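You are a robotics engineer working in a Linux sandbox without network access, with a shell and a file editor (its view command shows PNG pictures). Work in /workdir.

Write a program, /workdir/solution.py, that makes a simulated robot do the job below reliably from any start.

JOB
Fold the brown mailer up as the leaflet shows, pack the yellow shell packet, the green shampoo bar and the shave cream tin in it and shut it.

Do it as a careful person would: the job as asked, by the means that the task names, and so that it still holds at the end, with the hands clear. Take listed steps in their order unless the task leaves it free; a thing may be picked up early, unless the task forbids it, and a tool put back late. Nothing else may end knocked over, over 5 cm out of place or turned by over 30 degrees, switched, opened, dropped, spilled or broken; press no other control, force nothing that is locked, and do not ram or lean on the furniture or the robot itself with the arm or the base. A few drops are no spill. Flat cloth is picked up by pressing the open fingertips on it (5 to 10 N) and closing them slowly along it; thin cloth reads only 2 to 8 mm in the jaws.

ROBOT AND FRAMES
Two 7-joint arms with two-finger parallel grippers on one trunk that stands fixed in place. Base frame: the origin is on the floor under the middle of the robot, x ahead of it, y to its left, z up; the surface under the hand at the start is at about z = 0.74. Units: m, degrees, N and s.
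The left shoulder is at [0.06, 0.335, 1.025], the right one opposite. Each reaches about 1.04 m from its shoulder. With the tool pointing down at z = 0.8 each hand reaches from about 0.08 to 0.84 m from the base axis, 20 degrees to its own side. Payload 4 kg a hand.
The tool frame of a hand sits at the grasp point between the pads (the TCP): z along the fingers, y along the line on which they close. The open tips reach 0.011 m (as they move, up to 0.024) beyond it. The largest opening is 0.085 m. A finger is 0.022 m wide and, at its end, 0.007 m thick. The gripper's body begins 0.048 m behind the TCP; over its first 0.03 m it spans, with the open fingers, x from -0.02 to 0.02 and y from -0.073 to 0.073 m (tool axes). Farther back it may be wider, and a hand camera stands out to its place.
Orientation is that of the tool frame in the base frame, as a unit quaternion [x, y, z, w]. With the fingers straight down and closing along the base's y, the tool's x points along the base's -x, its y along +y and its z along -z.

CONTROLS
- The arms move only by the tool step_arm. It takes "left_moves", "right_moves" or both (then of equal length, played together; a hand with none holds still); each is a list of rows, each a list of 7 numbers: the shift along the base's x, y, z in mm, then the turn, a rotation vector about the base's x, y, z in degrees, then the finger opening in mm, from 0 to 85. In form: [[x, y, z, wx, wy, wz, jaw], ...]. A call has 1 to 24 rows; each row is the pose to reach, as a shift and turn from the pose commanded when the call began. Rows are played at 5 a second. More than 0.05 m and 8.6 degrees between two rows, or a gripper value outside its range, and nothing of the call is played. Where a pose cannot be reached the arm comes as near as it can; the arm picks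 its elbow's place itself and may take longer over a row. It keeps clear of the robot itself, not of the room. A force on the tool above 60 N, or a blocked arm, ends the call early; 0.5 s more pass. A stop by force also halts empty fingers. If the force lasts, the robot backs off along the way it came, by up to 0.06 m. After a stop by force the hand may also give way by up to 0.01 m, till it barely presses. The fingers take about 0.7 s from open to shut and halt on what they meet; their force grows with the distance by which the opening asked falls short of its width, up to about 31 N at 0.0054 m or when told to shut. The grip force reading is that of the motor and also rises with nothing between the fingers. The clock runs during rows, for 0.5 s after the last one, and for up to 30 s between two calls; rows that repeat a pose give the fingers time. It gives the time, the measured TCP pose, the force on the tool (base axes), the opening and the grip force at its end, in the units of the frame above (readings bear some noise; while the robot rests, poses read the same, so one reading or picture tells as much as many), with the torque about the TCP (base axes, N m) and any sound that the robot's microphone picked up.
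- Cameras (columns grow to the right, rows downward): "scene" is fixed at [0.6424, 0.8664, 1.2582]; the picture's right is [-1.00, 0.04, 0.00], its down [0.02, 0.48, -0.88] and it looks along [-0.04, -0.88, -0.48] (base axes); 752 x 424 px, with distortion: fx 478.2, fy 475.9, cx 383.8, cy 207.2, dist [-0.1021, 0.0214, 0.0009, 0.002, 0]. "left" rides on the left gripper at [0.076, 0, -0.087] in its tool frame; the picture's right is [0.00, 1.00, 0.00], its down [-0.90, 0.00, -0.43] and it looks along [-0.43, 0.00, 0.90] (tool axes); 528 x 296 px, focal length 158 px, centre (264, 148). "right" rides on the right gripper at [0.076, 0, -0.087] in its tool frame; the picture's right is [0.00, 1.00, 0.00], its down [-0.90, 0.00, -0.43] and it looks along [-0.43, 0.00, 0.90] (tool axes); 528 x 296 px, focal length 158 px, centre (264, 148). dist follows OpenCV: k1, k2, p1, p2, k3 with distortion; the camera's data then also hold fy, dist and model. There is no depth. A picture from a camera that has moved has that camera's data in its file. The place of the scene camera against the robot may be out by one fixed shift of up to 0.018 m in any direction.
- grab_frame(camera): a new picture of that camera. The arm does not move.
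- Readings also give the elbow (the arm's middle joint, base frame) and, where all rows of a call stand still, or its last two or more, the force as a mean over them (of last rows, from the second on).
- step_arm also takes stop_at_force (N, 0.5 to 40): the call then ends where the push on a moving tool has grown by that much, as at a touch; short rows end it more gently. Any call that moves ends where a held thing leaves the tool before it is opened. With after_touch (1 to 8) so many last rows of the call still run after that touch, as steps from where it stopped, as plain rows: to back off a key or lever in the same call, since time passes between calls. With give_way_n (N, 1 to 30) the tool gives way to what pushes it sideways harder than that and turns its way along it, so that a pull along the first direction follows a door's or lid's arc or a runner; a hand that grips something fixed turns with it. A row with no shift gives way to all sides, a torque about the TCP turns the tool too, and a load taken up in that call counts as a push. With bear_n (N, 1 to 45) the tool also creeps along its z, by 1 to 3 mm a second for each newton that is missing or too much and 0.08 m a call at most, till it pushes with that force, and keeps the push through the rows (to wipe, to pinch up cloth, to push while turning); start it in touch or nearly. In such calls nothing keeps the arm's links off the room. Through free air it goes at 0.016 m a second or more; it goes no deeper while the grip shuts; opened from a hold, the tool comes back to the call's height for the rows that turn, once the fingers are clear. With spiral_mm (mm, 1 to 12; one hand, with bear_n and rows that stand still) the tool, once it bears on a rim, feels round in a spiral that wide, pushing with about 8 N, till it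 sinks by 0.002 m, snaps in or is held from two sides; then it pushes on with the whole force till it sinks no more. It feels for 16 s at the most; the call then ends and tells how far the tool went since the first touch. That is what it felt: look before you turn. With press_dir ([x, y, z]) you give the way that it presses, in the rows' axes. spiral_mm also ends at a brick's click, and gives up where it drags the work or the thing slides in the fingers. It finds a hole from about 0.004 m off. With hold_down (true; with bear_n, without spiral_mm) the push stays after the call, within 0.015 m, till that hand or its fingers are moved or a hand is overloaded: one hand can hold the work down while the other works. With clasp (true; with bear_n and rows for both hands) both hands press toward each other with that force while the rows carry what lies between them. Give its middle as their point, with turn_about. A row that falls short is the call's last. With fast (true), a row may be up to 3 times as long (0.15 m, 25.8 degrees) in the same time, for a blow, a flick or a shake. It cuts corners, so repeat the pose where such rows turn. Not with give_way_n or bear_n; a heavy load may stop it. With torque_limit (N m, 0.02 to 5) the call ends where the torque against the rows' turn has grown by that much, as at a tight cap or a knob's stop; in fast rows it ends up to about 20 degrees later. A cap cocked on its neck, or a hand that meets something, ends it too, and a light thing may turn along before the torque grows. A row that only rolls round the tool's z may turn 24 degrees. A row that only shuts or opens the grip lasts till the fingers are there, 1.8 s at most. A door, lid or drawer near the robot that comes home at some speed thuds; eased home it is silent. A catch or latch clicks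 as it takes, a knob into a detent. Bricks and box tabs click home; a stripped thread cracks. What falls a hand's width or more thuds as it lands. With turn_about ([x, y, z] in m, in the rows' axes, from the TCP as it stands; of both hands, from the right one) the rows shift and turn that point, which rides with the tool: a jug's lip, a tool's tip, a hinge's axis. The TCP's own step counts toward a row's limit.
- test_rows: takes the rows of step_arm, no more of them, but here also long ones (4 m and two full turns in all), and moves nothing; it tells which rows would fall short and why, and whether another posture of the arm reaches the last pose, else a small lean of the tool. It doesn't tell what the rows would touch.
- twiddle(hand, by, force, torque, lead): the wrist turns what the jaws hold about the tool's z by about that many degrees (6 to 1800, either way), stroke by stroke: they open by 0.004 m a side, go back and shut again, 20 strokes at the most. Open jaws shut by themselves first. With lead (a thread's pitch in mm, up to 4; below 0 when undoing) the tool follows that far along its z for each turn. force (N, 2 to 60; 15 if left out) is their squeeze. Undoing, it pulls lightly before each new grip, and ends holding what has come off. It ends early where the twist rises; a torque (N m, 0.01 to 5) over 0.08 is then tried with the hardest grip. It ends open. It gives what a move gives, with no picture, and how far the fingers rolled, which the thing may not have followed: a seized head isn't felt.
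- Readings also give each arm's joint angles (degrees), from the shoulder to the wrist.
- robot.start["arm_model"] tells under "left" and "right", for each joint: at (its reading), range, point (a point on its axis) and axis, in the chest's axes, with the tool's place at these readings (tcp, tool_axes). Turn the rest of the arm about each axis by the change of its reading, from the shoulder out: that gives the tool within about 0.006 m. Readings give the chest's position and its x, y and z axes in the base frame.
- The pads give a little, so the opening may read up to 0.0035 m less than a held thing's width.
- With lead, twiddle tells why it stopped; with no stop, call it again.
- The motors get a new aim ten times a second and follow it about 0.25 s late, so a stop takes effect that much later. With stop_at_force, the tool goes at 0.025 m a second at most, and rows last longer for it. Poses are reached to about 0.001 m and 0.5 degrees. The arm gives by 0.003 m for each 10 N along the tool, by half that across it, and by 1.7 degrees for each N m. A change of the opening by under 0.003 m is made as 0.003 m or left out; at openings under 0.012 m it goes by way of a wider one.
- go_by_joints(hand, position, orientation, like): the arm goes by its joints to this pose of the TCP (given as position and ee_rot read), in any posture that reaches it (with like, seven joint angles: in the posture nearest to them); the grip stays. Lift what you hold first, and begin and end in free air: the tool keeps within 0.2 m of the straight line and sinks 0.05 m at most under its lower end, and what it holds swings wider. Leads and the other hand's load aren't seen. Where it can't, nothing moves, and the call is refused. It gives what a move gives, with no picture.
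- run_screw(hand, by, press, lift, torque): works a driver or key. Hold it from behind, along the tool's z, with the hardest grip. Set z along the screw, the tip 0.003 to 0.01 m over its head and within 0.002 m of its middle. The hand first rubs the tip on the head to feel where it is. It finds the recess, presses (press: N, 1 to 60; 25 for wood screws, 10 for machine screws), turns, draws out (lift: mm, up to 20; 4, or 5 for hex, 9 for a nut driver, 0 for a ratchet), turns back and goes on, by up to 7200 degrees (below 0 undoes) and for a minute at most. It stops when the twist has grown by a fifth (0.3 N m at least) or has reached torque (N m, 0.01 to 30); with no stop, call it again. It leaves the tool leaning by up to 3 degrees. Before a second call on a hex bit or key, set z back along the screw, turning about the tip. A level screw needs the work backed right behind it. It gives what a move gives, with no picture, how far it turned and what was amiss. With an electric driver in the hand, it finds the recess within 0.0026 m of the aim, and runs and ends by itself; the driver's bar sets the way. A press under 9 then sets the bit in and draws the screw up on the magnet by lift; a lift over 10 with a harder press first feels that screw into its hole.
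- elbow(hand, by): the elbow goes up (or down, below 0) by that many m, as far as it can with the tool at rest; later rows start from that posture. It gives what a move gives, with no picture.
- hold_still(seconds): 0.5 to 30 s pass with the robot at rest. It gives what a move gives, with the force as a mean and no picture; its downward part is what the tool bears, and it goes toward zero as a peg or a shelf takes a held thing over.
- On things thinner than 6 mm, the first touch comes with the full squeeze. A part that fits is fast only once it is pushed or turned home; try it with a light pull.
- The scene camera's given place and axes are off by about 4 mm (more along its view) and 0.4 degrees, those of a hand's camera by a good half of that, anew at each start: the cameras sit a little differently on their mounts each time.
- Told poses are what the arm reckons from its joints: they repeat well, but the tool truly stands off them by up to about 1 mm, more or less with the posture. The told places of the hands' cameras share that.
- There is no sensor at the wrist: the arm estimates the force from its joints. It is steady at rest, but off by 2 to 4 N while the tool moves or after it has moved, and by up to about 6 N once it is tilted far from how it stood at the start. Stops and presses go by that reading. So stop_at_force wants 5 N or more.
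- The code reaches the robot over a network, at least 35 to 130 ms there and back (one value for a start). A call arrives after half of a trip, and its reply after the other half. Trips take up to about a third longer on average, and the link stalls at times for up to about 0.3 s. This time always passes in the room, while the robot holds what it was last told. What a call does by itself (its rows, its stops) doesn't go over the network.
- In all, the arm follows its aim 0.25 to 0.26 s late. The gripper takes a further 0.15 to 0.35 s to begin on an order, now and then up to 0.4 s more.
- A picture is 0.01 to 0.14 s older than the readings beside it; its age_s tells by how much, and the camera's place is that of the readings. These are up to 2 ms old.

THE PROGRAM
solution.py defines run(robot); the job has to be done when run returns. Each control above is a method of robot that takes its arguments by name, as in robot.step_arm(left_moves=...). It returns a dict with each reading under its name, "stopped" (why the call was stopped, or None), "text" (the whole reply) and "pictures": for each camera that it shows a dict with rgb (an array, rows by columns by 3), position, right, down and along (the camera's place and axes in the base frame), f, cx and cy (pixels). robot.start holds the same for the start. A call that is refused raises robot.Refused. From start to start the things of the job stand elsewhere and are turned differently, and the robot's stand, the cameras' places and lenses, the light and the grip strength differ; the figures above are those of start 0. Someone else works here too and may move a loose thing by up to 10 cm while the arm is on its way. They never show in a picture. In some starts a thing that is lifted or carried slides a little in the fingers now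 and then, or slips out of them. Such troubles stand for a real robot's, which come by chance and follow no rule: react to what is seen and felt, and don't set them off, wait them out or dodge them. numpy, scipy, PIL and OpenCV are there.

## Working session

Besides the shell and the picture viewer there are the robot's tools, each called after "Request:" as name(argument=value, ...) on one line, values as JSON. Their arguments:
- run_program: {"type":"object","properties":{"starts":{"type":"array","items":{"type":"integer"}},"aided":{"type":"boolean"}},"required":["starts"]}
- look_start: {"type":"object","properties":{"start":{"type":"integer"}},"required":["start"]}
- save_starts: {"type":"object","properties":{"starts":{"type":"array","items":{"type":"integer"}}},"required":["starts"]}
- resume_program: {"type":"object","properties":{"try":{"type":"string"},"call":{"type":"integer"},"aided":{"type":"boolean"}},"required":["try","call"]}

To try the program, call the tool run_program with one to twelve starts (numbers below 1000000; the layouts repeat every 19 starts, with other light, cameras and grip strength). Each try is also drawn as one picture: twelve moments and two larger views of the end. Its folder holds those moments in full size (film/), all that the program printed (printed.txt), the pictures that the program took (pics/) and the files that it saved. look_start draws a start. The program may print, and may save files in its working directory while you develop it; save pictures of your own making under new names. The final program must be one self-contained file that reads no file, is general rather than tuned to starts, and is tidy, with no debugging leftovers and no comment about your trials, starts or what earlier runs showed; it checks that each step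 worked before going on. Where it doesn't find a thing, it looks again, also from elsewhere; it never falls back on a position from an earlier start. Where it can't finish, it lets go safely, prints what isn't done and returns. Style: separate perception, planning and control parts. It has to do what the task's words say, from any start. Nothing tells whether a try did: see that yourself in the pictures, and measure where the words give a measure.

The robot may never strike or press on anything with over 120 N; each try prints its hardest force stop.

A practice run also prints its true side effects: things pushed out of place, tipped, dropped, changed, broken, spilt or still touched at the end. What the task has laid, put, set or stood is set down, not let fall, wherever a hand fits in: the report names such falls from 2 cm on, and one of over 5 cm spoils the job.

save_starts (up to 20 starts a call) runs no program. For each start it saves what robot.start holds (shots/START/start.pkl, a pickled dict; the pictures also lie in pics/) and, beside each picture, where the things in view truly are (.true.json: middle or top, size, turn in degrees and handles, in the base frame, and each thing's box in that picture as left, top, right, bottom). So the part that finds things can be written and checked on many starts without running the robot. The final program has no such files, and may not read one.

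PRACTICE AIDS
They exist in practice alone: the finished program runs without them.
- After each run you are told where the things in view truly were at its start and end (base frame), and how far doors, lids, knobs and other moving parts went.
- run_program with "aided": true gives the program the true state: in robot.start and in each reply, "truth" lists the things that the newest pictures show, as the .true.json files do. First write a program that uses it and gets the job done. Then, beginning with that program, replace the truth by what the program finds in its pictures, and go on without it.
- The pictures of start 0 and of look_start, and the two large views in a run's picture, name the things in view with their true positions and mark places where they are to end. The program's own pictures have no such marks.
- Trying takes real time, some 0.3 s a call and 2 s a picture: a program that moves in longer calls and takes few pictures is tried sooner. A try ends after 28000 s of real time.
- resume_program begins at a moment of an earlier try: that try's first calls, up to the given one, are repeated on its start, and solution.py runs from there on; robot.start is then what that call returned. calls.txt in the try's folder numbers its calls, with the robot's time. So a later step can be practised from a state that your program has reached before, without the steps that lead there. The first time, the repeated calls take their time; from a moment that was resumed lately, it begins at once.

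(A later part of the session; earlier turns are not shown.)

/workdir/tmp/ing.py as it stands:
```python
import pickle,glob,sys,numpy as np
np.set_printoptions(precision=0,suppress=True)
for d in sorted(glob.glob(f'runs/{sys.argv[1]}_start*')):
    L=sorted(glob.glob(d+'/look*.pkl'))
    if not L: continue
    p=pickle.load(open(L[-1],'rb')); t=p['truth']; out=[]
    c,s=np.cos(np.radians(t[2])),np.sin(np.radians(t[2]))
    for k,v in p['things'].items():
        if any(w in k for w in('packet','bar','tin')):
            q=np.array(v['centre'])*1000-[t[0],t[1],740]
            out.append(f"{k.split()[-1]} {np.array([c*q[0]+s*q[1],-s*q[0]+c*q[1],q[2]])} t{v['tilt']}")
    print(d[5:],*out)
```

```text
truly, at the start (base frame, m): brown mailer middle [0.562, 0.131, 0.741], turned -18.0 degrees; yellow shell packet middle [0.574, -0.14, 0.756], turned 86.0 degrees; brown mailer inside top [0.563, 0.135, 0.743], turned -18.0 degrees; green shampoo bar middle [0.654, -0.146, 0.756], turned 86.0 degrees; shave cream tin middle [0.734, -0.153, 0.756], turned 86.0 degrees; brown goods board middle [0.654, -0.146, 0.744], turned 86.0 degrees; brown mailer left back ear middle [0.474, 0.257, 0.741], turned to 0.0 degrees (shut 90.0, open 0.0); brown mailer left outer wall middle [0.434, 0.172, 0.741], turned to -0.0 degrees (shut 90.0, open 0.0); brown mailer back wall middle [0.59, 0.221, 0.741], turned to -0.0 degrees (shut 90.0, open 0.0); brown mailer left wall top middle [0.397, 0.183, 0.741], turned to -0.0 degrees (shut 90.0, open 0.0); brown mailer left lid wing middle [0.51, 0.344, 0.741], turned to 0.0 degrees (shut 90.0, open 0.0); brown mailer left inner wall middle [0.361, 0.195, 0.741], turned to -0.0 degrees (shut 90.0, open 0.0); brown mailer left front ear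 middle [0.418, 0.079, 0.741], turned to -0.0 degrees (shut 90.0, open 0.0); brown mailer lid middle [0.619, 0.31, 0.741], turned to -0.0 degrees (shut 90.0, open 0.0); brown mailer front wall middle [0.533, 0.041, 0.741], turned to 0.0 degrees (shut 90.0, open 0.0); brown mailer right front ear middle [0.649, 0.006, 0.741], turned to -0.0 degrees (shut 90.0, open 0.0)
truly, at the end (base frame, m): brown mailer middle [0.465, 0.219, 0.741], turned -88.0 degrees; brown mailer right wall top middle [0.468, 0.124, 0.812], turned to 93.5 degrees (shut 90.0, open 0.0); brown mailer right outer wall middle [0.469, 0.12, 0.777], turned to 89.6 degrees (shut 90.0, open 0.0); brown mailer right lid wing middle [0.469, 0.136, 0.784], turned to 97.7 degrees (shut 90.0, open 0.0); brown mailer right inner wall middle [0.468, 0.128, 0.777], turned to 85.9 degrees (shut 90.0, open 0.0); brown mailer left wall top middle [0.461, 0.314, 0.812], turned to 93.7 degrees (shut 90.0, open 0.0); brown mailer left outer wall middle [0.461, 0.317, 0.777], turned to 89.6 degrees (shut 90.0, open 0.0); brown mailer left lid wing middle [0.463, 0.302, 0.784], turned to 98.3 degrees (shut 90.0, open 0.0); brown mailer lid middle [0.465, 0.219, 0.81], turned to 91.2 degrees (shut 90.0, open 0.0); brown mailer front wall middle [0.405, 0.217, 0.777], turned to 89.3 degrees (shut 90.0, open 0.0); brown mailer tuck flap middle [0.408, 0.217, 0.776], turned to 88.4 degrees (shut 90.0, open 0.0); brown mailer back wall middle [0.523, 0.221, 0.777], turned to 91.1 degrees (shut 90.0, open 0.0); brown goods board middle [0.654, -0.146, 0.744], turned 86.0 degrees; teal t-shirt middle [0.761, 0.693, 0.772], its own corners (two of the hem, then the upper outer ends) [[0.765, 0.614, 0.741], [0.757, 0.686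, 0.741], [0.859, 0.742, 0.741], [0.684, 0.638, 0.741]], the middle of its top edge [0.784, 0.777, 0.745], 20% lying open
truly, parts that move: brown mailer left back ear turns from 90 (shut) to 0 (open) degrees: 0 at the start, -77.8 to 148.8 on the way, 89.5 at the end; brown mailer left outer wall turns from 90 (shut) to 0 (open) degrees: -0 at the start, -0 to 90.3 on the way, 89.6 at the end; brown mailer back wall turns from 90 (shut) to 0 (open) degrees: -0 at the start, -0 to 162.3 on the way, 91.1 at the end; brown mailer left wall top turns from 90 (shut) to 0 (open) degrees: -0 at the start, -0.2 to 99.6 on the way, 93.7 at the end; brown mailer left lid wing turns from 90 (shut) to 0 (open) degrees: 0 at the start, -13.5 to 169.1 on the way, 98.3 at the end; brown mailer left inner wall turns from 90 (shut) to 0 (open) degrees: -0 at the start, -0 to 109.6 on the way, 85.8 at the end; brown mailer left front ear turns from 90 (shut) to 0 (open) degrees: -0 at the start, -78.8 to 143 on the way, 89.5 at the end; brown mailer lid turns from 90 (shut) to 0 (open) degrees: -0 at the start, -14.2 to 91.3 on the way, 91.2 at the end
Trying to fold the right wing in: the right wing panel springs back too far.
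The mailer is folded, packed and shut.

start 27: the program ran to its end; ended at 848 s after 491 calls; force stops 0; side effects: none; picture: runs/047_start27/film.png
truly, at the start (base frame, m): brown mailer middle [0.45, 0.199, 0.741], turned -59.0 degrees; yellow shell packet middle [0.509, -0.185, 0.756], turned -105.0 degrees; brown mailer inside top [0.454, 0.201, 0.743], turned -59.0 degrees; green shampoo bar middle [0.432, -0.163, 0.756], turned -105.0 degrees; shave cream tin middle [0.355, -0.142, 0.756], turned -105.0 degrees; brown goods board middle [0.432, -0.163, 0.744], turned -105.0 degrees; brown mailer back wall middle [0.531, 0.248, 0.741], turned to -0.0 degrees (shut 90.0, open 0.0); brown mailer left back ear middle [0.467, 0.351, 0.741], turned to 0.0 degrees (shut 90.0, open 0.0); brown mailer left outer wall middle [0.381, 0.313, 0.741], turned to -0.0 degrees (shut 90.0, open 0.0); brown mailer lid middle [0.611, 0.296, 0.741], turned to -0.0 degrees (shut 90.0, open 0.0); brown mailer right back ear middle [0.593, 0.144, 0.741], turned to 0.0 degrees (shut 90.0, open 0.0); brown mailer front wall middle [0.37, 0.15, 0.741], turned to 0.0 degrees (shut 90.0, open 0.0); brown mailer left wall top middle [0.361, 0.347, 0.741], turned to 0.0 degrees (shut 90.0, open 0.0); brown mailer left lid wing middle [0.552, 0.393, 0.741], turned to 0.0 degrees (shut 90.0, open 0.0); brown mailer right outer wall middle [0.52, 0.084, 0.741], turned to -0.0 degrees (shut 90.0, open 0.0); brown mailer left front ear middle [0.308, 0.254, 0.741], turned to -0.0 degrees (shut 90.0, open 0.0)
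truly, at the end (base frame, m): brown mailer right wall top middle [0.467, 0.13, 0.812], turned to 93.7 degrees (shut 90.0, open 0.0); brown mailer right outer wall middle [0.467, 0.127, 0.777], turned to 89.6 degrees (shut 90.0, open 0.0); brown mailer right lid wing middle [0.468, 0.142, 0.784], turned to 97.3 degrees (shut 90.0, open 0.0); brown mailer right inner wall middle [0.466, 0.134, 0.777], turned to 85.8 degrees (shut 90.0, open 0.0); brown mailer left wall top middle [0.463, 0.321, 0.812], turned to 93.8 degrees (shut 90.0, open 0.0); brown mailer left outer wall middle [0.463, 0.324, 0.777], turned to 89.6 degrees (shut 90.0, open 0.0); brown mailer left lid wing middle [0.465, 0.31, 0.784], turned to 96.6 degrees (shut 90.0, open 0.0); brown mailer lid middle [0.465, 0.226, 0.81], turned to 91.2 degrees (shut 90.0, open 0.0); brown mailer front wall middle [0.406, 0.225, 0.777], turned to 89.3 degrees (shut 90.0, open 0.0); brown mailer tuck flap middle [0.409, 0.225, 0.776], turned to 88.4 degrees (shut 90.0, open 0.0); brown mailer back wall middle [0.523, 0.226, 0.777], turned to 91.1 degrees (shut 90.0, open 0.0); brown goods board middle [0.432, -0.163, 0.744], turned -105.0 degrees; teal t-shirt middle [0.661, 0.793, 0.772], its own corners (two of the hem, then the upper outer ends) [[0.665, 0.714, 0.741], [0.657, 0.786, 0.741], [0.759, 0.842, 0.741], [0.584, 0.738, 0.741]], the middle of its top edge [0.684, 0.877, 0.745], 20% lying open
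truly, parts that move: brown mailer back wall turns from 90 (shut) to 0 (open) degrees: -0 at the start, -0 to 162.2 on the way, 91.1 at the end; brown mailer left back ear turns from 90 (shut) to 0 (open) degrees: 0 at the start, -77.3 to 150.3 on the way, 89.5 at the end; brown mailer left outer wall turns from 90 (shut) to 0 (open) degrees: -0 at the start, -0 to 90.3 on the way, 89.6 at the end; brown mailer lid turns from 90 (shut) to 0 (open) degrees: -0 at the start, -14.9 to 91.3 on the way, 91.2 at the end; brown mailer right back ear turns from 90 (shut) to 0 (open) degrees: 0 at the start, -77.3 to 148.3 on the way, 89.5 at the end; brown mailer front wall turns from 90 (shut) to 0 (open) degrees: 0 at the start, 0 to 163.2 on the way, 89.3 at the end; brown mailer left wall top turns from 90 (shut) to 0 (open) degrees: 0 at the start, -0.5 to 99.6 on the way, 93.8 at the end; brown mailer left lid wing turns from 90 (shut) to 0 (open) degrees: 0 at the start, -12.1 to 165.9 on the way, 96.6 at the end
Trying to pack the shave cream tin: what was carried has left the fingers.
The mailer is folded, packed and shut.

start 29: the program ran to its end; ended at 843 s after 463 calls; force stops 0; side effects: none; picture: runs/047_start29/film.png
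truly, at the start (base frame, m): brown mailer middle [0.444, 0.263, 0.741], turned -93.0 degrees; yellow shell packet middle [0.555, -0.192, 0.756], turned -152.0 degrees; brown mailer inside top [0.448, 0.262, 0.743], turned -93.0 degrees; green shampoo bar middle [0.517, -0.121, 0.756], turned -152.0 degrees; shave cream tin middle [0.479, -0.051, 0.756], turned -152.0 degrees; brown mailer back wall middle [0.538, 0.258, 0.741], turned to -0.0 degrees (shut 90.0, open 0.0); brown mailer right back ear middle [0.53, 0.137, 0.741], turned to 0.0 degrees (shut 90.0, open 0.0); brown mailer right outer wall middle [0.437, 0.129, 0.741], turned to -0.0 degrees (shut 90.0, open 0.0); brown mailer front wall middle [0.349, 0.267, 0.741], turned to 0.0 degrees (shut 90.0, open 0.0); brown mailer lid middle [0.631, 0.253, 0.741], turned to -0.0 degrees (shut 90.0, open 0.0); brown mailer left back ear middle [0.543, 0.379, 0.741], turned to 0.0 degrees (shut 90.0, open 0.0); brown mailer right wall top middle [0.435, 0.09, 0.741], turned to 0.0 degrees (shut 90.0, open 0.0); brown mailer left outer wall middle [0.45, 0.396, 0.741], turned to -0.0 degrees (shut 90.0, open 0.0); brown mailer right lid wing middle [0.625, 0.14, 0.741], turned to 0.0 degrees (shut 90.0, open 0.0); brown mailer right front ear middle [0.344, 0.146, 0.741], turned to -0.0 degrees (shut 90.0, open 0.0); brown mailer right inner wall middle [0.433, 0.052, 0.741], turned to 0.0 degrees (shut 90.0, open 0.0)
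truly, at the end (base frame, m): brown mailer middle [0.46, 0.257, 0.741], turned -88.0 degrees; brown mailer right wall top middle [0.464, 0.161, 0.812], turned to 92.9 degrees (shut 90.0, open 0.0); brown mailer right outer wall middle [0.464, 0.158, 0.777], turned to 89.6 degrees (shut 90.0, open 0.0); brown mailer right lid wing middle [0.465, 0.173, 0.784], turned to 96.7 degrees (shut 90.0, open 0.0); brown mailer right inner wall middle [0.464, 0.165, 0.777], turned to 86.5 degrees (shut 90.0, open 0.0); brown mailer left wall top middle [0.457, 0.352, 0.812], turned to 93.6 degrees (shut 90.0, open 0.0); brown mailer left outer wall middle [0.457, 0.355, 0.777], turned to 89.6 degrees (shut 90.0, open 0.0); brown mailer left lid wing middle [0.458, 0.34, 0.784], turned to 97.0 degrees (shut 90.0, open 0.0); brown mailer lid middle [0.461, 0.257, 0.81], turned to 91.2 degrees (shut 90.0, open 0.0); brown mailer front wall middle [0.401, 0.254, 0.777], turned to 89.3 degrees (shut 90.0, open 0.0); brown mailer tuck flap middle [0.404, 0.254, 0.776], turned to 88.4 degrees (shut 90.0, open 0.0); brown mailer back wall middle [0.519, 0.259, 0.777], turned to 91.0 degrees (shut 90.0, open 0.0); brown goods board middle [0.517, -0.121, 0.744], turned -152.0 degrees; teal t-shirt middle [0.66, 0.793, 0.772], its own corners (two of the hem, then the upper outer ends) [[0.665, 0.714, 0.741], [0.657, 0.786, 0.741], [0.759, 0.843, 0.741], [0.584, 0.738, 0.741]], the middle of its top edge [0.683, 0.877, 0.745], 20% lying open
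truly, parts that move: brown mailer back wall turns from 90 (shut) to 0 (open) degrees: -0 at the start, -0 to 162.4 on the way, 91 at the end; brown mailer right back ear turns from 90 (shut) to 0 (open) degrees: 0 at the start, -78.2 to 147.6 on the way, 89.5 at the end; brown mailer right outer wall turns from 90 (shut) to 0 (open) degrees: -0 at the start, -0.1 to 90.4 on the way, 89.6 at the end; brown mailer front wall turns from 90 (shut) to 0 (open) degrees: 0 at the start, 0 to 163.2 on the way, 89.3 at the end; brown mailer lid turns from 90 (shut) to 0 (open) degrees: -0 at the start, -14.2 to 91.3 on the way, 91.2 at the end; brown mailer left back ear turns from 90 (shut) to 0 (open) degrees: 0 at the start, -78.2 to 150.1 on the way, 89.5 at the end; brown mailer right wall top turns from 90 (shut) to 0 (open) degrees: 0 at the start, -0.3 to 99 on the way, 92.9 at the end; brown mailer left outer wall turns from 90 (shut) to 0 (open) degrees: -0 at the start, -0 to 90.3 on the way, 89.6 at the end
The mailer is folded, packed and shut.

start 30: the program ran to its end; ended at 820 s after 436 calls; force stops 0; side effects: none; picture: runs/047_start30/film.png
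truly, at the start (base frame, m): brown mailer middle [0.428, 0.174, 0.741], turned -109.0 degrees; yellow shell packet middle [0.557, -0.282, 0.756], turned -144.0 degrees; brown mailer inside top [0.432, 0.173, 0.743], turned -109.0 degrees; green shampoo bar middle [0.509, -0.218, 0.756], turned -144.0 degrees; shave cream tin middle [0.462, -0.154, 0.756], turned -144.0 degrees; brown goods board middle [0.509, -0.218, 0.744], turned -144.0 degrees; brown mailer left back ear middle [0.556, 0.259, 0.741], turned to 0.0 degrees (shut 90.0, open 0.0); brown mailer left outer wall middle [0.472, 0.301, 0.741], turned to -0.0 degrees (shut 90.0, open 0.0); brown mailer back wall middle [0.517, 0.143, 0.741], turned to -0.0 degrees (shut 90.0, open 0.0); brown mailer left wall top middle [0.485, 0.338, 0.741], turned to 0.0 degrees (shut 90.0, open 0.0); brown mailer left inner wall middle [0.497, 0.374, 0.741], turned to 0.0 degrees (shut 90.0, open 0.0); brown mailer left front ear middle [0.38, 0.32, 0.741], turned to -0.0 degrees (shut 90.0, open 0.0); brown mailer left lid wing middle [0.642, 0.22, 0.741], turned to 0.0 degrees (shut 90.0, open 0.0); brown mailer front wall middle [0.339, 0.205, 0.741], turned to 0.0 degrees (shut 90.0, open 0.0); brown mailer lid middle [0.605, 0.113, 0.741], turned to -0.0 degrees (shut 90.0, open 0.0); brown mailer right back ear middle [0.476, 0.029, 0.741], turned to 0.0 degrees (shut 90.0, open 0.0)
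truly, at the end (base frame, m): brown mailer middle [0.463, 0.224, 0.741], turned -96.0 degrees; brown mailer right wall top middle [0.454, 0.13, 0.813], turned to 85.0 degrees (shut 90.0, open 0.0); brown mailer right outer wall middle [0.453, 0.126, 0.777], turned to 89.6 degrees (shut 90.0, open 0.0); brown mailer right lid wing middle [0.456, 0.142, 0.784], turned to 98.6 degrees (shut 90.0, open 0.0); brown mailer right inner wall middle [0.454, 0.134, 0.778], turned to 94.4 degrees (shut 90.0, open 0.0); brown mailer left wall top middle [0.473, 0.319, 0.812], turned to 91.1 degrees (shut 90.0, open 0.0); brown mailer left outer wall middle [0.473, 0.322, 0.777], turned to 89.6 degrees (shut 90.0, open 0.0); brown mailer left lid wing middle [0.473, 0.307, 0.784], turned to 98.1 degrees (shut 90.0, open 0.0); brown mailer lid middle [0.464, 0.224, 0.81], turned to 91.2 degrees (shut 90.0, open 0.0); brown mailer front wall middle [0.404, 0.23, 0.777], turned to 89.3 degrees (shut 90.0, open 0.0); brown mailer tuck flap middle [0.407, 0.23, 0.776], turned to 88.4 degrees (shut 90.0, open 0.0); brown mailer back wall middle [0.521, 0.219, 0.777], turned to 91.0 degrees (shut 90.0, open 0.0); brown goods board middle [0.509, -0.218, 0.744], turned -144.0 degrees; teal t-shirt middle [0.661, 0.743, 0.772], its own corners (two of the hem, then the upper outer ends) [[0.665, 0.664, 0.741], [0.657, 0.736, 0.741], [0.759, 0.792, 0.741], [0.584, 0.688, 0.741]], the middle of its top edge [0.684, 0.827, 0.745], 20% lying open
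truly, parts that move: brown mailer left back ear turns from 90 (shut) to 0 (open) degrees: 0 at the start, -78.7 to 148.2 on the way, 89.5 at the end; brown mailer left outer wall turns from 90 (shut) to 0 (open) degrees: -0 at the start, -0 to 90.3 on the way, 89.6 at the end; brown mailer back wall turns from 90 (shut) to 0 (open) degrees: -0 at the start, -0 to 162.6 on the way, 91 at the end; brown mailer left wall top turns from 90 (shut) to 0 (open) degrees: 0 at the start, -0.5 to 99.4 on the way, 91.1 at the end; brown mailer left inner wall turns from 90 (shut) to 0 (open) degrees: 0 at the start, 0 to 108.8 on the way, 88.3 at the end; brown mailer left front ear turns from 90 (shut) to 0 (open) degrees: -0 at the start, -78.8 to 144.4 on the way, 89.5 at the end; brown mailer left lid wing turns from 90 (shut) to 0 (open) degrees: 0 at the start, -10.9 to 168.5 on the way, 98.1 at the end; brown mailer front wall turns from 90 (shut) to 0 (open) degrees: 0 at the start, 0 to 163.3 on the way, 89.3 at the end
The mailer is folded, packed and shut.

start 33: the program ran to its end; ended at 805 s after 459 calls; force stops 0; side effects: none; picture: runs/047_start33/film.png
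truly, at the start (base frame, m): brown mailer middle [0.471, 0.112, 0.741], turned -68.0 degrees; yellow shell packet middle [0.515, -0.335, 0.756], turned 152.0 degrees; brown mailer inside top [0.474, 0.113, 0.743], turned -68.0 degrees; green shampoo bar middle [0.552, -0.264, 0.756], turned 152.0 degrees; shave cream tin middle [0.589, -0.193, 0.756], turned 152.0 degrees; brown goods board middle [0.552, -0.264, 0.744], turned 152.0 degrees; brown mailer right inner wall middle [0.548, -0.084, 0.741], turned to 0.0 degrees (shut 90.0, open 0.0); brown mailer front wall middle [0.383, 0.077, 0.741], turned to 0.0 degrees (shut 90.0, open 0.0); brown mailer back wall middle [0.559, 0.147, 0.741], turned to -0.0 degrees (shut 90.0, open 0.0); brown mailer right wall top middle [0.534, -0.049, 0.741], turned to 0.0 degrees (shut 90.0, open 0.0); brown mailer left outer wall middle [0.421, 0.237, 0.741], turned to -0.0 degrees (shut 90.0, open 0.0); brown mailer left front ear middle [0.339, 0.191, 0.741], turned to -0.0 degrees (shut 90.0, open 0.0); brown mailer right outer wall middle [0.52, -0.013, 0.741], turned to -0.0 degrees (shut 90.0, open 0.0); brown mailer right front ear middle [0.429, -0.035, 0.741], turned to -0.0 degrees (shut 90.0, open 0.0); brown mailer left back ear middle [0.513, 0.259, 0.741], turned to 0.0 degrees (shut 90.0, open 0.0); brown mailer left wall top middle [0.407, 0.273, 0.741], turned to 0.0 degrees (shut 90.0, open 0.0)
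truly, at the end (base frame, m): brown mailer right wall top middle [0.466, 0.127, 0.812], turned to 92.6 degrees (shut 90.0, open 0.0); brown mailer right outer wall middle [0.466, 0.124, 0.777], turned to 89.6 degrees (shut 90.0, open 0.0); brown mailer right lid wing middle [0.467, 0.139, 0.784], turned to 97.4 degrees (shut 90.0, open 0.0); brown mailer right inner wall middle [0.466, 0.131, 0.777], turned to 86.8 degrees (shut 90.0, open 0.0); brown mailer left wall top middle [0.47, 0.318, 0.812], turned to 93.7 degrees (shut 90.0, open 0.0); brown mailer left outer wall middle [0.47, 0.321, 0.777], turned to 89.6 degrees (shut 90.0, open 0.0); brown mailer left lid wing middle [0.471, 0.306, 0.784], turned to 98.5 degrees (shut 90.0, open 0.0); brown mailer lid middle [0.468, 0.223, 0.81], turned to 91.2 degrees (shut 90.0, open 0.0); brown mailer front wall middle [0.408, 0.224, 0.777], turned to 89.3 degrees (shut 90.0, open 0.0); brown mailer tuck flap middle [0.411, 0.224, 0.776], turned to 88.4 degrees (shut 90.0, open 0.0); brown mailer back wall middle [0.526, 0.222, 0.777], turned to 91.1 degrees (shut 90.0, open 0.0); teal t-shirt middle [0.661, 0.643, 0.772], its own corners (two of the hem, then the upper outer ends) [[0.665, 0.564, 0.741], [0.657, 0.636, 0.741], [0.759, 0.692, 0.741], [0.584, 0.588, 0.741]], the middle of its top edge [0.684, 0.727, 0.745], 20% lying open; brown goods board middle [0.552, -0.264, 0.744], turned 152.0 degrees
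truly, parts that move: brown mailer right inner wall turns from 90 (shut) to 0 (open) degrees: 0 at the start, 0 to 110 on the way, 86.8 at the end; brown mailer front wall turns from 90 (shut) to 0 (open) degrees: 0 at the start, 0 to 163.2 on the way, 89.3 at the end; brown mailer back wall turns from 90 (shut) to 0 (open) degrees: -0 at the start, -0 to 162.4 on the way, 91.1 at the end; brown mailer right wall top turns from 90 (shut) to 0 (open) degrees: 0 at the start, -0.3 to 98.9 on the way, 92.6 at the end; brown mailer left outer wall turns from 90 (shut) to 0 (open) degrees: -0 at the start, -0 to 90.3 on the way, 89.6 at the end; brown mailer left front ear turns from 90 (shut) to 0 (open) degrees: -0 at the start, -78.8 to 144.2 on the way, 89.5 at the end; brown mailer right outer wall turns from 90 (shut) to 0 (open) degrees: -0 at the start, -0 to 90.4 on the way, 89.6 at the end; brown mailer right front ear turns from 90 (shut) to 0 (open) degrees: -0 at the start, -78.8 to 142.6 on the way, 89.5 at the end
The mailer is folded, packed and shut.

start 34: the program ran to its end; ended at 803 s after 452 calls; force stops 0; side effects: none; picture: runs/047_start34/film.png
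truly, at the start (base frame, m): brown mailer middle [0.456, 0.247, 0.741], turned -69.0 degrees; yellow shell packet middle [0.415, -0.226, 0.756], turned 126.0 degrees; brown mailer inside top [0.46, 0.248, 0.743], turned -69.0 degrees; green shampoo bar middle [0.48, -0.18, 0.756], turned 126.0 degrees; shave cream tin middle [0.545, -0.133, 0.756], turned 126.0 degrees; brown mailer back wall middle [0.545, 0.28, 0.741], turned to -0.0 degrees (shut 90.0, open 0.0); brown mailer right outer wall middle [0.503, 0.121, 0.741], turned to -0.0 degrees (shut 90.0, open 0.0); brown mailer right back ear middle [0.586, 0.166, 0.741], turned to 0.0 degrees (shut 90.0, open 0.0); brown mailer front wall middle [0.368, 0.214, 0.741], turned to 0.0 degrees (shut 90.0, open 0.0); brown mailer right wall top middle [0.517, 0.085, 0.741], turned to 0.0 degrees (shut 90.0, open 0.0); brown mailer right front ear middle [0.412, 0.1, 0.741], turned to -0.0 degrees (shut 90.0, open 0.0); brown mailer left back ear middle [0.501, 0.393, 0.741], turned to 0.0 degrees (shut 90.0, open 0.0); brown mailer lid middle [0.632, 0.313, 0.741], turned to -0.0 degrees (shut 90.0, open 0.0); brown mailer left outer wall middle [0.409, 0.372, 0.741], turned to -0.0 degrees (shut 90.0, open 0.0); brown goods board middle [0.48, -0.18, 0.744], turned 126.0 degrees; brown mailer right lid wing middle [0.672, 0.206, 0.741], turned to 0.0 degrees (shut 90.0, open 0.0)
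truly, at the end (base frame, m): brown mailer middle [0.468, 0.223, 0.741], turned -92.0 degrees; brown mailer right wall top middle [0.465, 0.128, 0.812], turned to 93.8 degrees (shut 90.0, open 0.0); brown mailer right outer wall middle [0.465, 0.125, 0.777], turned to 89.6 degrees (shut 90.0, open 0.0); brown mailer right lid wing middle [0.467, 0.14, 0.784], turned to 97.7 degrees (shut 90.0, open 0.0); brown mailer right inner wall middle [0.465, 0.132, 0.777], turned to 85.6 degrees (shut 90.0, open 0.0); brown mailer left wall top middle [0.472, 0.318, 0.812], turned to 93.7 degrees (shut 90.0, open 0.0); brown mailer left outer wall middle [0.472, 0.322, 0.777], turned to 89.6 degrees (shut 90.0, open 0.0); brown mailer left lid wing middle [0.472, 0.307, 0.784], turned to 96.4 degrees (shut 90.0, open 0.0); brown mailer lid middle [0.469, 0.223, 0.81], turned to 91.2 degrees (shut 90.0, open 0.0); brown mailer front wall middle [0.409, 0.225, 0.777], turned to 89.3 degrees (shut 90.0, open 0.0); brown mailer tuck flap middle [0.412, 0.225, 0.776], turned to 88.4 degrees (shut 90.0, open 0.0); brown mailer back wall middle [0.527, 0.221, 0.777], turned to 91.1 degrees (shut 90.0, open 0.0); brown goods board middle [0.48, -0.18, 0.744], turned 126.0 degrees; teal t-shirt middle [0.661, 0.793, 0.772], its own corners (two of the hem, then the upper outer ends) [[0.665, 0.714, 0.741], [0.657, 0.786, 0.741], [0.759, 0.842, 0.741], [0.584, 0.738, 0.741]], the middle of its top edge [0.684, 0.877, 0.745], 20% lying open
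truly, parts that move: brown mailer back wall turns from 90 (shut) to 0 (open) degrees: -0 at the start, -0 to 162.3 on the way, 91.1 at the end; brown mailer right outer wall turns from 90 (shut) to 0 (open) degrees: -0 at the start, -0 to 90.4 on the way, 89.6 at the end; brown mailer right back ear turns from 90 (shut) to 0 (open) degrees: 0 at the start, -77.9 to 149.4 on the way, 89.5 at the end; brown mailer front wall turns from 90 (shut) to 0 (open) degrees: 0 at the start, 0 to 163.2 on the way, 89.3 at the end; brown mailer right wall top turns from 90 (shut) to 0 (open) degrees: 0 at the start, -0.3 to 99.5 on the way, 93.8 at the end; brown mailer right front ear turns from 90 (shut) to 0 (open) degrees: -0 at the start, -78.8 to 145.8 on the way, 89.5 at the end; brown mailer left back ear turns from 90 (shut) to 0 (open) degrees: 0 at the start, -77.9 to 148 on the way, 89.5 at the end; brown mailer lid turns from 90 (shut) to 0 (open) degrees: -0 at the start, -18 to 91.3 on the way, 91.2 at the end
The mailer is folded, packed and shut.
```

```bash
cd /workdir; for s in 20 21 27; do echo "=== $s"; sed -n '/== 12/,/== 13/p' runs/047_start$s/log.txt | cut -c1-125 | head -60; done
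```

```text
=== 20
== 12 pack the shave cream tin (call 340, 1158s real)
#341 588s l:[-240 -30 130] F[1 -1 0] w85 [-0.3 -0.5 -0.7] 
#342 590s l:[-240 -30 130] F[0 1 1] w85 [-0.3 -0.5 -0.7] 
#343 591s r:[239 -30 130] F[-2 -1 0] w85 [-0.3 -0.5 -0.7] 
#344 593s r:[240 -30 130] F[-1 0 1] w85 [-0.3 -0.5 -0.7] 
#345 596s r:[513 31 170] F[-2 -1 0] w85 [-0.3 -0.5 -0.7] 
 L46 white [598. -246.5 763.5] [-1. -1.5 -0. -80.] 0
#347 598s r:[475 110 110] F[-1 -1 1] w85 [-0.3 -0.5 -0.7] 
 L47 white [597.9 -246.4 763.5] [-0.9 -1.6 0. -80.] 0
#349 599s r:[474 109 52] F[-2 -1 1] w85 [-0.3 -0.5 -0.7] 
 L48 white [597.5 -246.4 763.5] [-0.5 -1.6 0. -80.] 0
#351 600s r:[475 109 39] F[0 -2 1] w68 [-0.3 -0.5 -0.7] 
#352 602s r:[474 109 10] F[0 0 2] w68 [-0.3 -0.5 -0.7] 
#353 604s r:[475 109 11] F[0 0 -1] w54 [-0.3 -0.5 -0.7] 
#354 605s r:[475 109 46] F[0 -1 -1] w54 [-0.3 -0.5 -0.7] 
#355 ! stopped in row 7 (right hand): the held thing left the tool;
#355 607s r:[378 47 46] F[0 0 -1] w51 [-0.3 -0.5 -0.7] 
FAIL what was carried has left the fingers
#356 608s l:[-240 -30 130] F[0 0 1] w85 [-0.3 -0.5 -0.7] 
#357 610s l:[-240 -30 201] F[0 0 2] w85 [-0.3 -0.5 -0.7] 
#358 611s l:[-239 10 230] F[0 -1 0] w85 [-0.3 -0.5 -0.7] 
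#359 613s r:[378 47 46] F[-1 0 1] w61 [-0.3 -0.5 -0.7] 
#360 614s r:[378 48 117] F[-1 -2 -1] w61 [-0.3 -0.5 -0.7] 
#361 615s r:[377 7 146] F[0 2 0] w61 [-0.3 -0.5 -0.7] 
#362 617s l:[-240 -31 130] F[0 0 3] w85 [-0.3 -0.5 -0.7] 
#363 618s l:[-240 -30 131] F[1 -1 1] w85 [-0.3 -0.5 -0.7] 
#364 620s r:[240 -30 129] F[0 0 1] w85 [-0.3 -0.5 -0.7] 
#365 623s r:[240 -29 130] F[-1 1 1] w85 [-0.3 -0.5 -0.7] 
#366 626s l:[-200 -70 210] F[0 -1 0] w85 r:[200 -70 210] F[1 0 -1] w85 [-0.3 -0.5 -0.7] 
 L49 ag0.87 n129 err [0. 0.5 -1.]
== 12 pack the shave cream tin (call 368, 1206s real)
#369 627s l:[-240 -30 130] F[-1 0 0] w85 [0. 0.5 -1.] 
#370 630s l:[-240 -29 130] F[0 0 3] w85 [0. 0.5 -1.] 
#371 631s r:[240 -31 130] F[-2 -1 0] w85 [0. 0.5 -1.] 
#372 633s r:[240 -30 131] F[-2 -1 0] w85 [0. 0.5 -1.] 
#373 636s r:[514 28 169] F[-2 0 1] w85 [0. 0.5 -1.] 
 L50 white [574.4 -216.4 763.5] [-1.4 -1.6 -0. -78.] 0
#375 638s r:[445 86 111] F[0 -1 0] w85 [0. 0.5 -1.] 
 L51 white [574.1 -216.2 763.5] [-1.1 -1.8 0. -78.] 0
#377 639s r:[445 85 51] F[0 0 2] w85 [0. 0.5 -1.] 
 L52 white [573.6 -215.9 763.5] [-0.6 -2.1 0. -78.] 0
#379 640s r:[444 84 39] F[-1 -1 2] w68 [0. 0.5 -1.] 
#380 642s r:[444 84 11] F[-1 0 3] w68 [0. 0.5 -1.] 
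#381 644s r:[444 84 12] F[-2 0 -2] w54 [0. 0.5 -1.] 
#382 645s r:[445 84 47] F[-1 0 -2] w54 [0. 0.5 -1.] 
#383 648s r:[200 -30 46] F[1 -2 0] w54 [0. 0.5 -1.] 
 L53 ag0.77 n151 err [2. -0.6 -0.9]
#386 652s r:[0 -8 110] F[-1 -2 -1] w54 [2. -0.6 -0.9] 
 L54 ag0.93 n261 err [-0.4 -0.6 -0.6]
 slide 0.0 [-1.4 0. -8.] 0
#390 653s r:[0 0 88] F[-1 1 1] w54 [-0.4 -0.6 -0.6] 
#391 655s r:[-1 4 49] F[-1 0 2] w54 [-0.4 -0.6 -0.6] 
#392 657s r:[-1 4 37] F[-1 -1 2] w54 [-0.4 -0.6 -0.6] 
#393 660s r:[1 -8 110] F[-1 0 0] w85 [-0.4 -0.6 -0.6] 
#395 663s r:[195 -30 110] F[-2 0 1] w85 [-0.4 -0.6 -0.6] 
== 13 fold the tuck flap in (call 395, 1265s real)
=== 21
== 12 pack the shave cream tin (call 349, 1190s real)
#350 615s l:[-240 -30 130] F[0 -1 0] w85 [-0.7 -1.2 0.1] 
#351 617s l:[-240 -30 130] F[-1 -1 0] w85 [-0.7 -1.2 0.1] 
#352 618s r:[240 -31 130] F[1 0 0] w85 [-0.7 -1.2 0.1] 
#353 620s r:[240 -29 130] F[1 0 0] w85 [-0.7 -1.2 0.1] 
#354 623s r:[592 58 170] F[0 0 0] w85 [-0.7 -1.2 0.1] 
 L46 white [452.2 -373. 763.5] [-1.2 -1. 0. -64.] 0
#356 625s r:[598 -11 111] F[0 1 -1] w85 [-0.7 -1.2 0.1] 
 L47 white [451.9 -373. 763.5] [-0.9 -1. 0. -64.] 0
#358 626s r:[599 -12 50] F[0 0 1] w85 [-0.7 -1.2 0.1] 
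 L48 white [451.7 -373.6 763.5] [-0.7 -0.4 0. -64.] 0
#360 628s r:[599 -12 39] F[1 0 0] w68 [-0.7 -1.2 0.1] 
#361 630s r:[600 -12 11] F[0 0 1] w68 [-0.7 -1.2 0.1] 
#362 631s r:[600 -12 12] F[1 0 -1] w53 [-0.7 -1.2 0.1] 
#363 632s r:[600 -12 47] F[0 0 -2] w53 [-0.7 -1.2 0.1] 
#364 636s r:[200 -30 47] F[0 0 0] w53 [-0.7 -1.2 0.1] 
 L49 ag0.72 n132 err [2.9 -0.8 0.1]
#367 ! heard: thud | stopped in row 9 (right hand): the held thing left the tool; the commanded pose is now the measured one
#367 639s r:[96 -21 111] F[2 -1 0] w51 [1.9 -0.8 0.1] 
FAIL what was carried has left the fingers
#368 640s l:[-237 -29 131] F[0 0 0] w85 [1.9 -0.8 0.1] 
#369 641s l:[-236 -29 202] F[-1 0 -1] w85 [1.9 -0.8 0.1] 
#370 642s l:[-237 0 231] F[1 0 -1] w85 [1.9 -0.8 0.1] 
#371 644s r:[97 -21 111] F[0 -1 0] w61 [1.9 -0.8 0.1] 
#372 645s r:[96 -21 181] F[1 1 -1] w61 [1.9 -0.8 0.1] 
#373 646s r:[96 7 210] F[0 0 0] w61 [1.9 -0.8 0.1] 
#374 648s l:[-240 -30 131] F[1 1 1] w85 [1.9 -0.8 0.1] 
#375 649s l:[-240 -30 130] F[0 1 1] w85 [1.9 -0.8 0.1] 
#376 651s r:[240 -30 130] F[1 0 0] w85 [1.9 -0.8 0.1] 
#377 656s r:[240 -30 130] F[1 0 -1] w85 [1.9 -0.8 0.1] 
#378 658s l:[-200 -70 210] F[-1 0 0] w85 r:[200 -70 210] F[0 1 -1] w85 [1.9 -0.8 0.1] 
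 L50 ag0.73 n97 err [1.7 -1.4 0.1]
== 12 pack the shave cream tin (call 380, 1248s real)
#381 660s l:[-240 -30 129] F[0 -1 0] w85 [1.7 -1.4 0.1] 
#382 662s l:[-240 -30 130] F[1 -1 0] w85 [1.7 -1.4 0.1] 
#383 664s r:[240 -30 130] F[-1 0 0] w85 [1.7 -1.4 0.1] 
#384 666s r:[240 -30 130] F[0 1 0] w85 [1.7 -1.4 0.1] 
#385 669s r:[596 58 170] F[-1 1 0] w85 [1.7 -1.4 0.1] 
 L51 white None None 0
#387 672s r:[595 58 170] F[1 0 0] w85 [1.7 -1.4 0.1] 
 L52 white None None 0
#389 675s r:[403 14 170] F[1 0 0] w85 [1.7 -1.4 0.1] 
 L53 white None None 0
#391 677s r:[240 -30 129] F[0 0 0] w85 [1.7 -1.4 0.1] 
#392 678s r:[240 -30 130] F[0 -1 1] w85 [1.7 -1.4 0.1] 
#393 682s r:[1 -8 110] F[1 0 0] w85 [1.7 -1.4 0.1] 
#395 685s r:[195 -31 110] F[0 1 0] w85 [1.7 -1.4 0.1] 
FAIL the shave cream tin is not to be seen in the mailer
#396 686s l:[-240 -30 130] F[1 -2 -1] w85 [1.7 -1.4 0.1] 
#397 688s l:[-240 -30 201] F[0 -1 -1] w85 [1.7 -1.4 0.1] 
#398 689s l:[-241 0 230] F[0 -1 -1] w85 [1.7 -1.4 0.1] 
#399 690s r:[195 -30 110] F[-1 0 0] w85 [1.7 -1.4 0.1] 
#400 691s r:[195 -30 180] F[0 0 -1] w85 [1.7 -1.4 0.1] 
#401 692s r:[194 8 210] F[1 -1 0] w85 [1.7 -1.4 0.1] 
#402 694s l:[-239 -30 130] F[1 0 0] w85 [1.7 -1.4 0.1] 
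#403 695s l:[-241 -30 130] F[2 -1 0] w85 [1.7 -1.4 0.1] 
#404 697s r:[240 -30 130] F[0 0 0] w85 [1.7 -1.4 0.1] 
#405 702s r:[240 -30 130] F[1 0 1] w85 [1.7 -1.4 0.1] 
#406 704s l:[-199 -70 210] F[1 0 0] w85 r:[200 -70 210] F[1 0 -1] w85 [1.7 -1.4 0.1] 
 L54 ag0.78 n107 err [1.3 -1.1 0.3]
=== 27
== 12 pack the shave cream tin (call 359, 1197s real)
#360 629s l:[-240 -30 130] F[-1 1 -1] w85 [0.2 -0.5 -0.2] 
#361 631s l:[-239 -30 131] F[-2 1 2] w85 [0.2 -0.5 -0.2] 
#362 632s r:[240 -30 130] F[0 0 -1] w85 [0.2 -0.5 -0.2] 
#363 634s r:[240 -30 131] F[0 0 0] w85 [0.2 -0.5 -0.2] 
#364 636s r:[416 -35 170] F[-1 -1 0] w85 [0.2 -0.5 -0.2] 
 L48 white [354.9 -141.8 763.5] [0.1 -0.2 0. 75.] 0
#366 638s r:[366 -111 111] F[1 -1 0] w85 [0.2 -0.5 -0.2] 
 L49 white [354.3 -142.3 763.5] [0.7 0.3 0. 75.] 0
#368 640s r:[367 -113 52] F[0 -2 0] w85 [0.2 -0.5 -0.2] 
 L50 white [354. -142.7 763.5] [1. 0.7 0. 75.] 0
#370 641s r:[367 -113 38] F[0 -1 0] w68 [0.2 -0.5 -0.2] 
#371 643s r:[367 -113 12] F[-1 1 0] w68 [0.2 -0.5 -0.2] 
#372 644s r:[367 -113 12] F[0 0 -1] w54 [0.2 -0.5 -0.2] 
#373 646s r:[367 -113 47] F[0 0 -1] w54 [0.2 -0.5 -0.2] 
#374 ! stopped in row 8 (right hand): the held thing left the tool;
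#374 648s r:[271 -13 46] F[2 0 0] w52 [0.2 -0.5 -0.2] 
FAIL what was carried has left the fingers
#375 649s l:[-239 -30 130] F[0 1 1] w85 [0.2 -0.5 -0.2] 
#376 650s l:[-239 -30 201] F[-1 -1 0] w85 [0.2 -0.5 -0.2] 
#377 652s l:[-240 10 231] F[0 0 0] w85 [0.2 -0.5 -0.2] 
#378 653s r:[271 -14 46] F[2 -1 0] w62 [0.2 -0.5 -0.2] 
#379 654s r:[271 -13 116] F[2 -2 0] w62 [0.2 -0.5 -0.2] 
#380 655s r:[271 13 145] F[1 0 0] w62 [0.2 -0.5 -0.2] 
#381 657s l:[-240 -30 129] F[2 0 1] w85 [0.2 -0.5 -0.2] 
#382 658s l:[-240 -30 130] F[1 -1 2] w85 [0.2 -0.5 -0.2] 
#383 660s r:[240 -31 130] F[1 -1 0] w85 [0.2 -0.5 -0.2] 
#384 664s r:[240 -29 130] F[0 0 -1] w85 [0.2 -0.5 -0.2] 
#385 666s l:[-200 -69 210] F[-1 -2 0] w85 r:[200 -70 210] F[0 0 0] w85 [0.2 -0.5 -0.2] 
 L51 ag0.99 n136 err [-0. -0.3 -0.1]
== 12 pack the shave cream tin (call 387, 1243s real)
#388 668s l:[-240 -31 130] F[0 1 0] w85 [-0. -0.3 -0.1] 
#389 670s l:[-240 -29 130] F[1 0 0] w85 [-0. -0.3 -0.1] 
#390 672s r:[240 -30 130] F[0 -2 0] w85 [-0. -0.3 -0.1] 
#391 674s r:[240 -30 131] F[1 -1 -1] w85 [-0. -0.3 -0.1] 
#392 676s r:[416 -33 169] F[1 -1 1] w85 [-0. -0.3 -0.1] 
 L52 white [421.3 -95.4 763.5] [-0.3 0.4 -0. 88.] 0
#394 678s r:[320 -45 112] F[1 0 0] w85 [-0. -0.3 -0.1] 
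 L53 white [421. -95.4 763.5] [0. 0.4 0. 88.] 0
#396 679s r:[321 -45 51] F[0 -2 0] w85 [-0. -0.3 -0.1] 
 L54 white [420.9 -95.6 763.5] [0.1 0.6 0. 88.] 0
#398 680s r:[320 -44 40] F[-1 -1 0] w68 [-0. -0.3 -0.1] 
#399 683s r:[320 -46 10] F[1 0 2] w68 [-0. -0.3 -0.1] 
#400 684s r:[320 -46 11] F[1 0 0] w54 [-0. -0.3 -0.1] 
#401 685s r:[321 -46 47] F[0 0 -1] w54 [-0. -0.3 -0.1] 
#402 688s r:[200 -31 46] F[0 0 1] w54 [-0. -0.3 -0.1] 
 L55 ag0.97 n184 err [0.3 -1.2 -0.2]
#405 691s r:[1 -9 110] F[1 -1 0] w54 [0.3 -1.2 -0.2] 
 L56 ag0.92 n225 err [0.5 -0.7 -0.2]
 slide 0.0 [0.2 0.3 -4.2] 0
#409 693s r:[0 -1 88] F[0 -1 0] w54 [0.5 -0.7 -0.2] 
#410 695s r:[0 4 48] F[0 0 0] w54 [0.5 -0.7 -0.2] 
#411 697s r:[0 4 40] F[0 -1 1] w54 [0.5 -0.7 -0.2] 
#412 700s r:[0 -8 110] F[1 1 -1] w85 [0.5 -0.7 -0.2] 
#414 703s r:[195 -30 111] F[-1 0 0] w85 [0.5 -0.7 -0.2] 
== 13 fold the tuck flap in (call 414, 1297s real)
```

```bash
cd /workdir; python3 tmp/ing.py 047; sed -n '/== 15/,/== 16/p' runs/047_start26/log.txt | cut -c1-125 | head -50
```

```text
047_start20 packet [ 0.  5. 11.] t0 bar [ 0.  3. 28.] t0 tin [-1.  6. 44.] t0
047_start21 packet [ 2.  5. 11.] t0 bar [ 1.  2. 28.] t0 tin [128. -32.   8.] t0
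047_start22 packet [ 2.  6. 11.] t0 bar [ 2.  2. 28.] t0 tin [ 1.  4. 44.] t0
047_start23 packet [ 2.  6. 11.] t0 bar [ 1.  3. 28.] t0 tin [ 1.  5. 44.] t0
047_start25 packet [ 2.  5. 11.] t0 bar [ 1.  3. 28.] t0 tin [-0.  6. 44.] t0
047_start26 packet [ 0.  5. 11.] t0 bar [-1.  3. 28.] t0 tin [-1.  4. 44.] t0
047_start27 packet [ 0.  6. 11.] t0 bar [-1.  2. 28.] t0 tin [ 0.  4. 44.] t0
047_start29 packet [ 0.  5. 11.] t0 bar [ 0.  3. 28.] t0 tin [-1.  3. 44.] t0
047_start30 packet [ 1.  5. 11.] t0 bar [ 1.  3. 28.] t0 tin [ 0.  5. 44.] t0
047_start33 packet [-1.  4. 11.] t0 bar [-0.  3. 28.] t0 tin [ 1.  5. 44.] t0
047_start34 packet [-1.  6. 11.] t0 bar [-1.  2. 28.] t0 tin [-1.  7. 44.] t0
== 15 fold the right wing in (call 418, 1383s real)
#419 ! stopped in row 3 (right hand): the held thing left the tool;
#420 719s r:[202 -20 127] F[1 -1 -2] w59 [-1.6 -1.2 0.1] 
#421 721s r:[240 -30 130] F[0 -2 1] w14 [-1.6 -1.2 0.1] 
#422 724s r:[240 -30 130] F[1 -2 1] w14 [-1.6 -1.2 0.1] 
#423 727s l:[-240 -30 130] F[0 2 0] w14 [-1.6 -1.2 0.1] 
#424 728s l:[-240 -30 130] F[0 2 0] w14 [-1.6 -1.2 0.1] 
#425 731s l:[-117 -18 104] F[0 1 -1] w60 [-1.6 -1.2 0.1] 
 L58 ag0.98 n256 err [-1. -1.6 -0.1]
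#428 734s l:[-102 -18 82] F[1 2 0] w60 [-1. -1.6 -0.1] 
#429 735s l:[-103 -17 72] F[1 1 0] w61 [-1. -1.6 -0.1] 
#430 737s l:[-103 -17 71] F[0 0 24] w63 [-1. -1.6 -0.1] 
#431 738s l:[-103 -18 71] F[0 1 24] w62 [-1. -1.6 -0.1] 
#432 743s r:[184 117 134] F[4 -2 -1] w46 [-1. -1.6 -0.1] 
 L59 ag0.91 n261 err [-0.6 -0.3 0.2]
#435 744s r:[125 116 118] F[3 -2 0] w46 [-0.6 -0.3 0.2] 
#436 748s r:[94 48 123] F[4 -2 -2] w46 [-0.6 -0.3 0.2] RW79
#437 749s r:[58 46 120] F[5 -2 0] w43 [-0.6 -0.3 0.2] RW134
#438 752s r:[56 59 121] F[3 -4 0] w12 [-0.6 -0.3 0.2] RW165
#440 759s r:[168 49 121] F[3 -1 0] w46 [-0.6 -0.3 0.2] RW97
 L60 ag0.89 n238 err [-0.4 -1. 0.2] RW2/96.7
FAIL the right wing panel springs back too far
#443 761s l:[-104 -18 69] F[0 3 18] w76 [-0.4 -1. 0.2] 
#444 ! stopped in row 3 (left hand): the held thing left the tool; 
#445 764s l:[-131 -19 127] F[1 1 -2] w71 [-0.4 -1. 0.2] 
#446 765s l:[-130 19 157] F[1 1 -1] w71 [-0.4 -1. 0.2] 
#447 766s r:[168 48 120] F[4 -1 -1] w56 [-0.4 -1. 0.2] 
#448 768s r:[232 48 150] F[4 -2 0] w56 [-0.4 -1. 0.2] 
#449 769s r:[230 8 180] F[2 -1 0] w56 [-0.4 -1. 0.2] 
#450 771s l:[-240 -30 130] F[0 1 -1] w85 [-0.4 -1. 0.2] 
#451 774s l:[-239 -30 130] F[0 2 -1] w85 [-0.4 -1. 0.2] 
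#452 777s r:[241 -29 130] F[1 0 0] w85 [-0.4 -1. 0.2] 
#453 780s r:[240 -30 130] F[0 -2 1] w85 [-0.4 -1. 0.2] 
#454 782s l:[-201 -70 210] F[-1 0 -2] w85 r:[200 -70 210] F[1 -1 1] w85 [-0.4 -1. 0.2] 
 L61 ag0.96 n110 err [-1.5 -1.5 0.2] LID-12/-1.0 RW0/96.7
== 15 fold the right wing in (call 456, 1482s real)
#457 784s r:[241 -31 130] F[-1 -1 0] w14 [-1.5 -1.5 0.2] 
#458 786s r:[240 -29 130] F[0 -1 0] w14 [-1.5 -1.5 0.2] 
#459 788s l:[-240 -30 130] F[0 1 0] w14 [-1.5 -1.5 0.2] 
#460 793s l:[-240 -30 130] F[-1 0 -1] w14 [-1.5 -1.5 0.2] 
#461 795s l:[-116 -18 104] F[1 1 0] w60 [-1.5 -1.5 0.2] 
 L62 ag0.87 n240 err [-1.1 -1.7 -0.1] RW0/96.7
#464 797s l:[-103 -18 82] F[0 2 -1] w60 [-1.1 -1.7 -0.1] 
#465 798s l:[-103 -18 72] F[0 2 0] w60 [-1.1 -1.7 -0.1] 
#466 800s l:[-102 -17 71] F[0 -1 24] w62 [-1.1 -1.7 -0.1] 
#467 801s l:[-103 -18 71] F[0 1 24] w62 [-1.1 -1.7 -0.1] 
#468 806s r:[184 119 133] F[4 -2 -1] w46 [-1.1 -1.7 -0.1] 
 L63 ag0.87 n265 err [-0.9 -0.1 -0.2] RW0/96.7
#471 808s r:[125 114 120] F[3 -1 -1] w46 [-0.9 -0.1 -0.2] 
#472 812s r:[95 45 120] F[4 -1 0] w46 [-0.9 -0.1 -0.2] 
```

```bash
cd /workdir; cat dev/looks.py | head -50; ls runs/047_start21/look05*; ls runs/047_start21/pics | tail -40 | grep png | tr '\n' ' '
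```

```text
import pickle,glob,sys,numpy as np
exec(''.join(open(f).read() for f in sorted(glob.glob('/workdir/src/*.py'))))
np.set_printoptions(precision=1,suppress=True,linewidth=220)
def loadlook(run,n):
    f=run if n is None else glob.glob(f'/workdir/runs/{run}/look{n:03d}_*.pkl')[0]
    d=pickle.load(open(f,'rb')); V=[]
    for pic,bl,gain,st in d['views']:
        pic=dict(pic,rgb=cv2.imdecode(pic['rgb'],1)); c=Camera.__new__(Camera); c.gain=gain; c.state=st
        v=View(pic,c,bl); v.rgb=pic['rgb']; V.append(v)
    return d,V
def draw(v,b,k=1.5,maps=False):
    im=cv2.resize(v.rgb if not maps else (np.dstack([v.shade[b.colour].clip(0,1)]*2+[~v.known])*255).astype(np.uint8),None,fx=k,fy=k,interpolation=cv2.INTER_CUBIC)
    if not maps: im[cv2.resize(v.known.astype(np.uint8),None,fx=k,fy=k)==0]//=np.array([1,1,1],np.uint8)
    o=Outline(b,v,2); P=v.project(o.placed(b)); e=o.misfit(b)
    for p,f,ee in zip(P,o.found,e): cv2.circle(im,tuple(np.round((p+.5)*k-.5).astype(int)),1,(0,255,0) if f and abs(ee)<1.3 else (255,0,0),-1)
    return im
def save(rows): cv2.imwrite('/workdir/tmp/a.png',np.vstack([np.hstack(r) for r in rows])[...,::-1])
if __name__=='__main__':
    rows=[]
    for a in sys.argv[1:]:
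        if a[0]=='-': continue
        run,n=a.split(':'); d,V=loadlook(run,int(n)); b=Body(mailer_panels(),'card',**d['result'])
        rows.append([draw(v,b,1.3) for v in V])
        if '-m' in sys.argv: rows.append([draw(v,b,1.3,True) for v in V])
    save(rows)
runs/047_start21/look050_track.pkl
runs/047_start21/look051_good.pkl
runs/047_start21/look052_good.pkl
runs/047_start21/look053_good.pkl
runs/047_start21/look054_track.pkl
runs/047_start21/look055_good.pkl
runs/047_start21/look056_good.pkl
runs/047_start21/look057_good.pkl
runs/047_start21/look058_track.pkl
runs/047_start21/look059_good.pkl
412_left.png 413_right.png 426_left.png 427_right.png 434_right.png 436_right.png 438_right.png 442_right.png 456_left.png 457_right.png 463_right.png 465_right.png 467_right.png 471_right.png 485_left.png 486_right.png 492_right.png 494_right.png 496_right.png 500_right.png 
```

```bash
cd /workdir; python3 - <<'E'
import cv2,numpy as np
d='runs/047_start21/pics/'
ims=[cv2.imread(d+n) for n in ('438_right.png','442_right.png','457_right.png','456_left.png')]
ims=[cv2.resize(i,None,fx=1.3,fy=1.3,interpolation=cv2.INTER_CUBIC) for i in ims]
cv2.imwrite('tmp/a.png',np.vstack([np.hstack(ims[:2]),np.hstack(ims[2:])]))
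E
```

```text
(no output)
```

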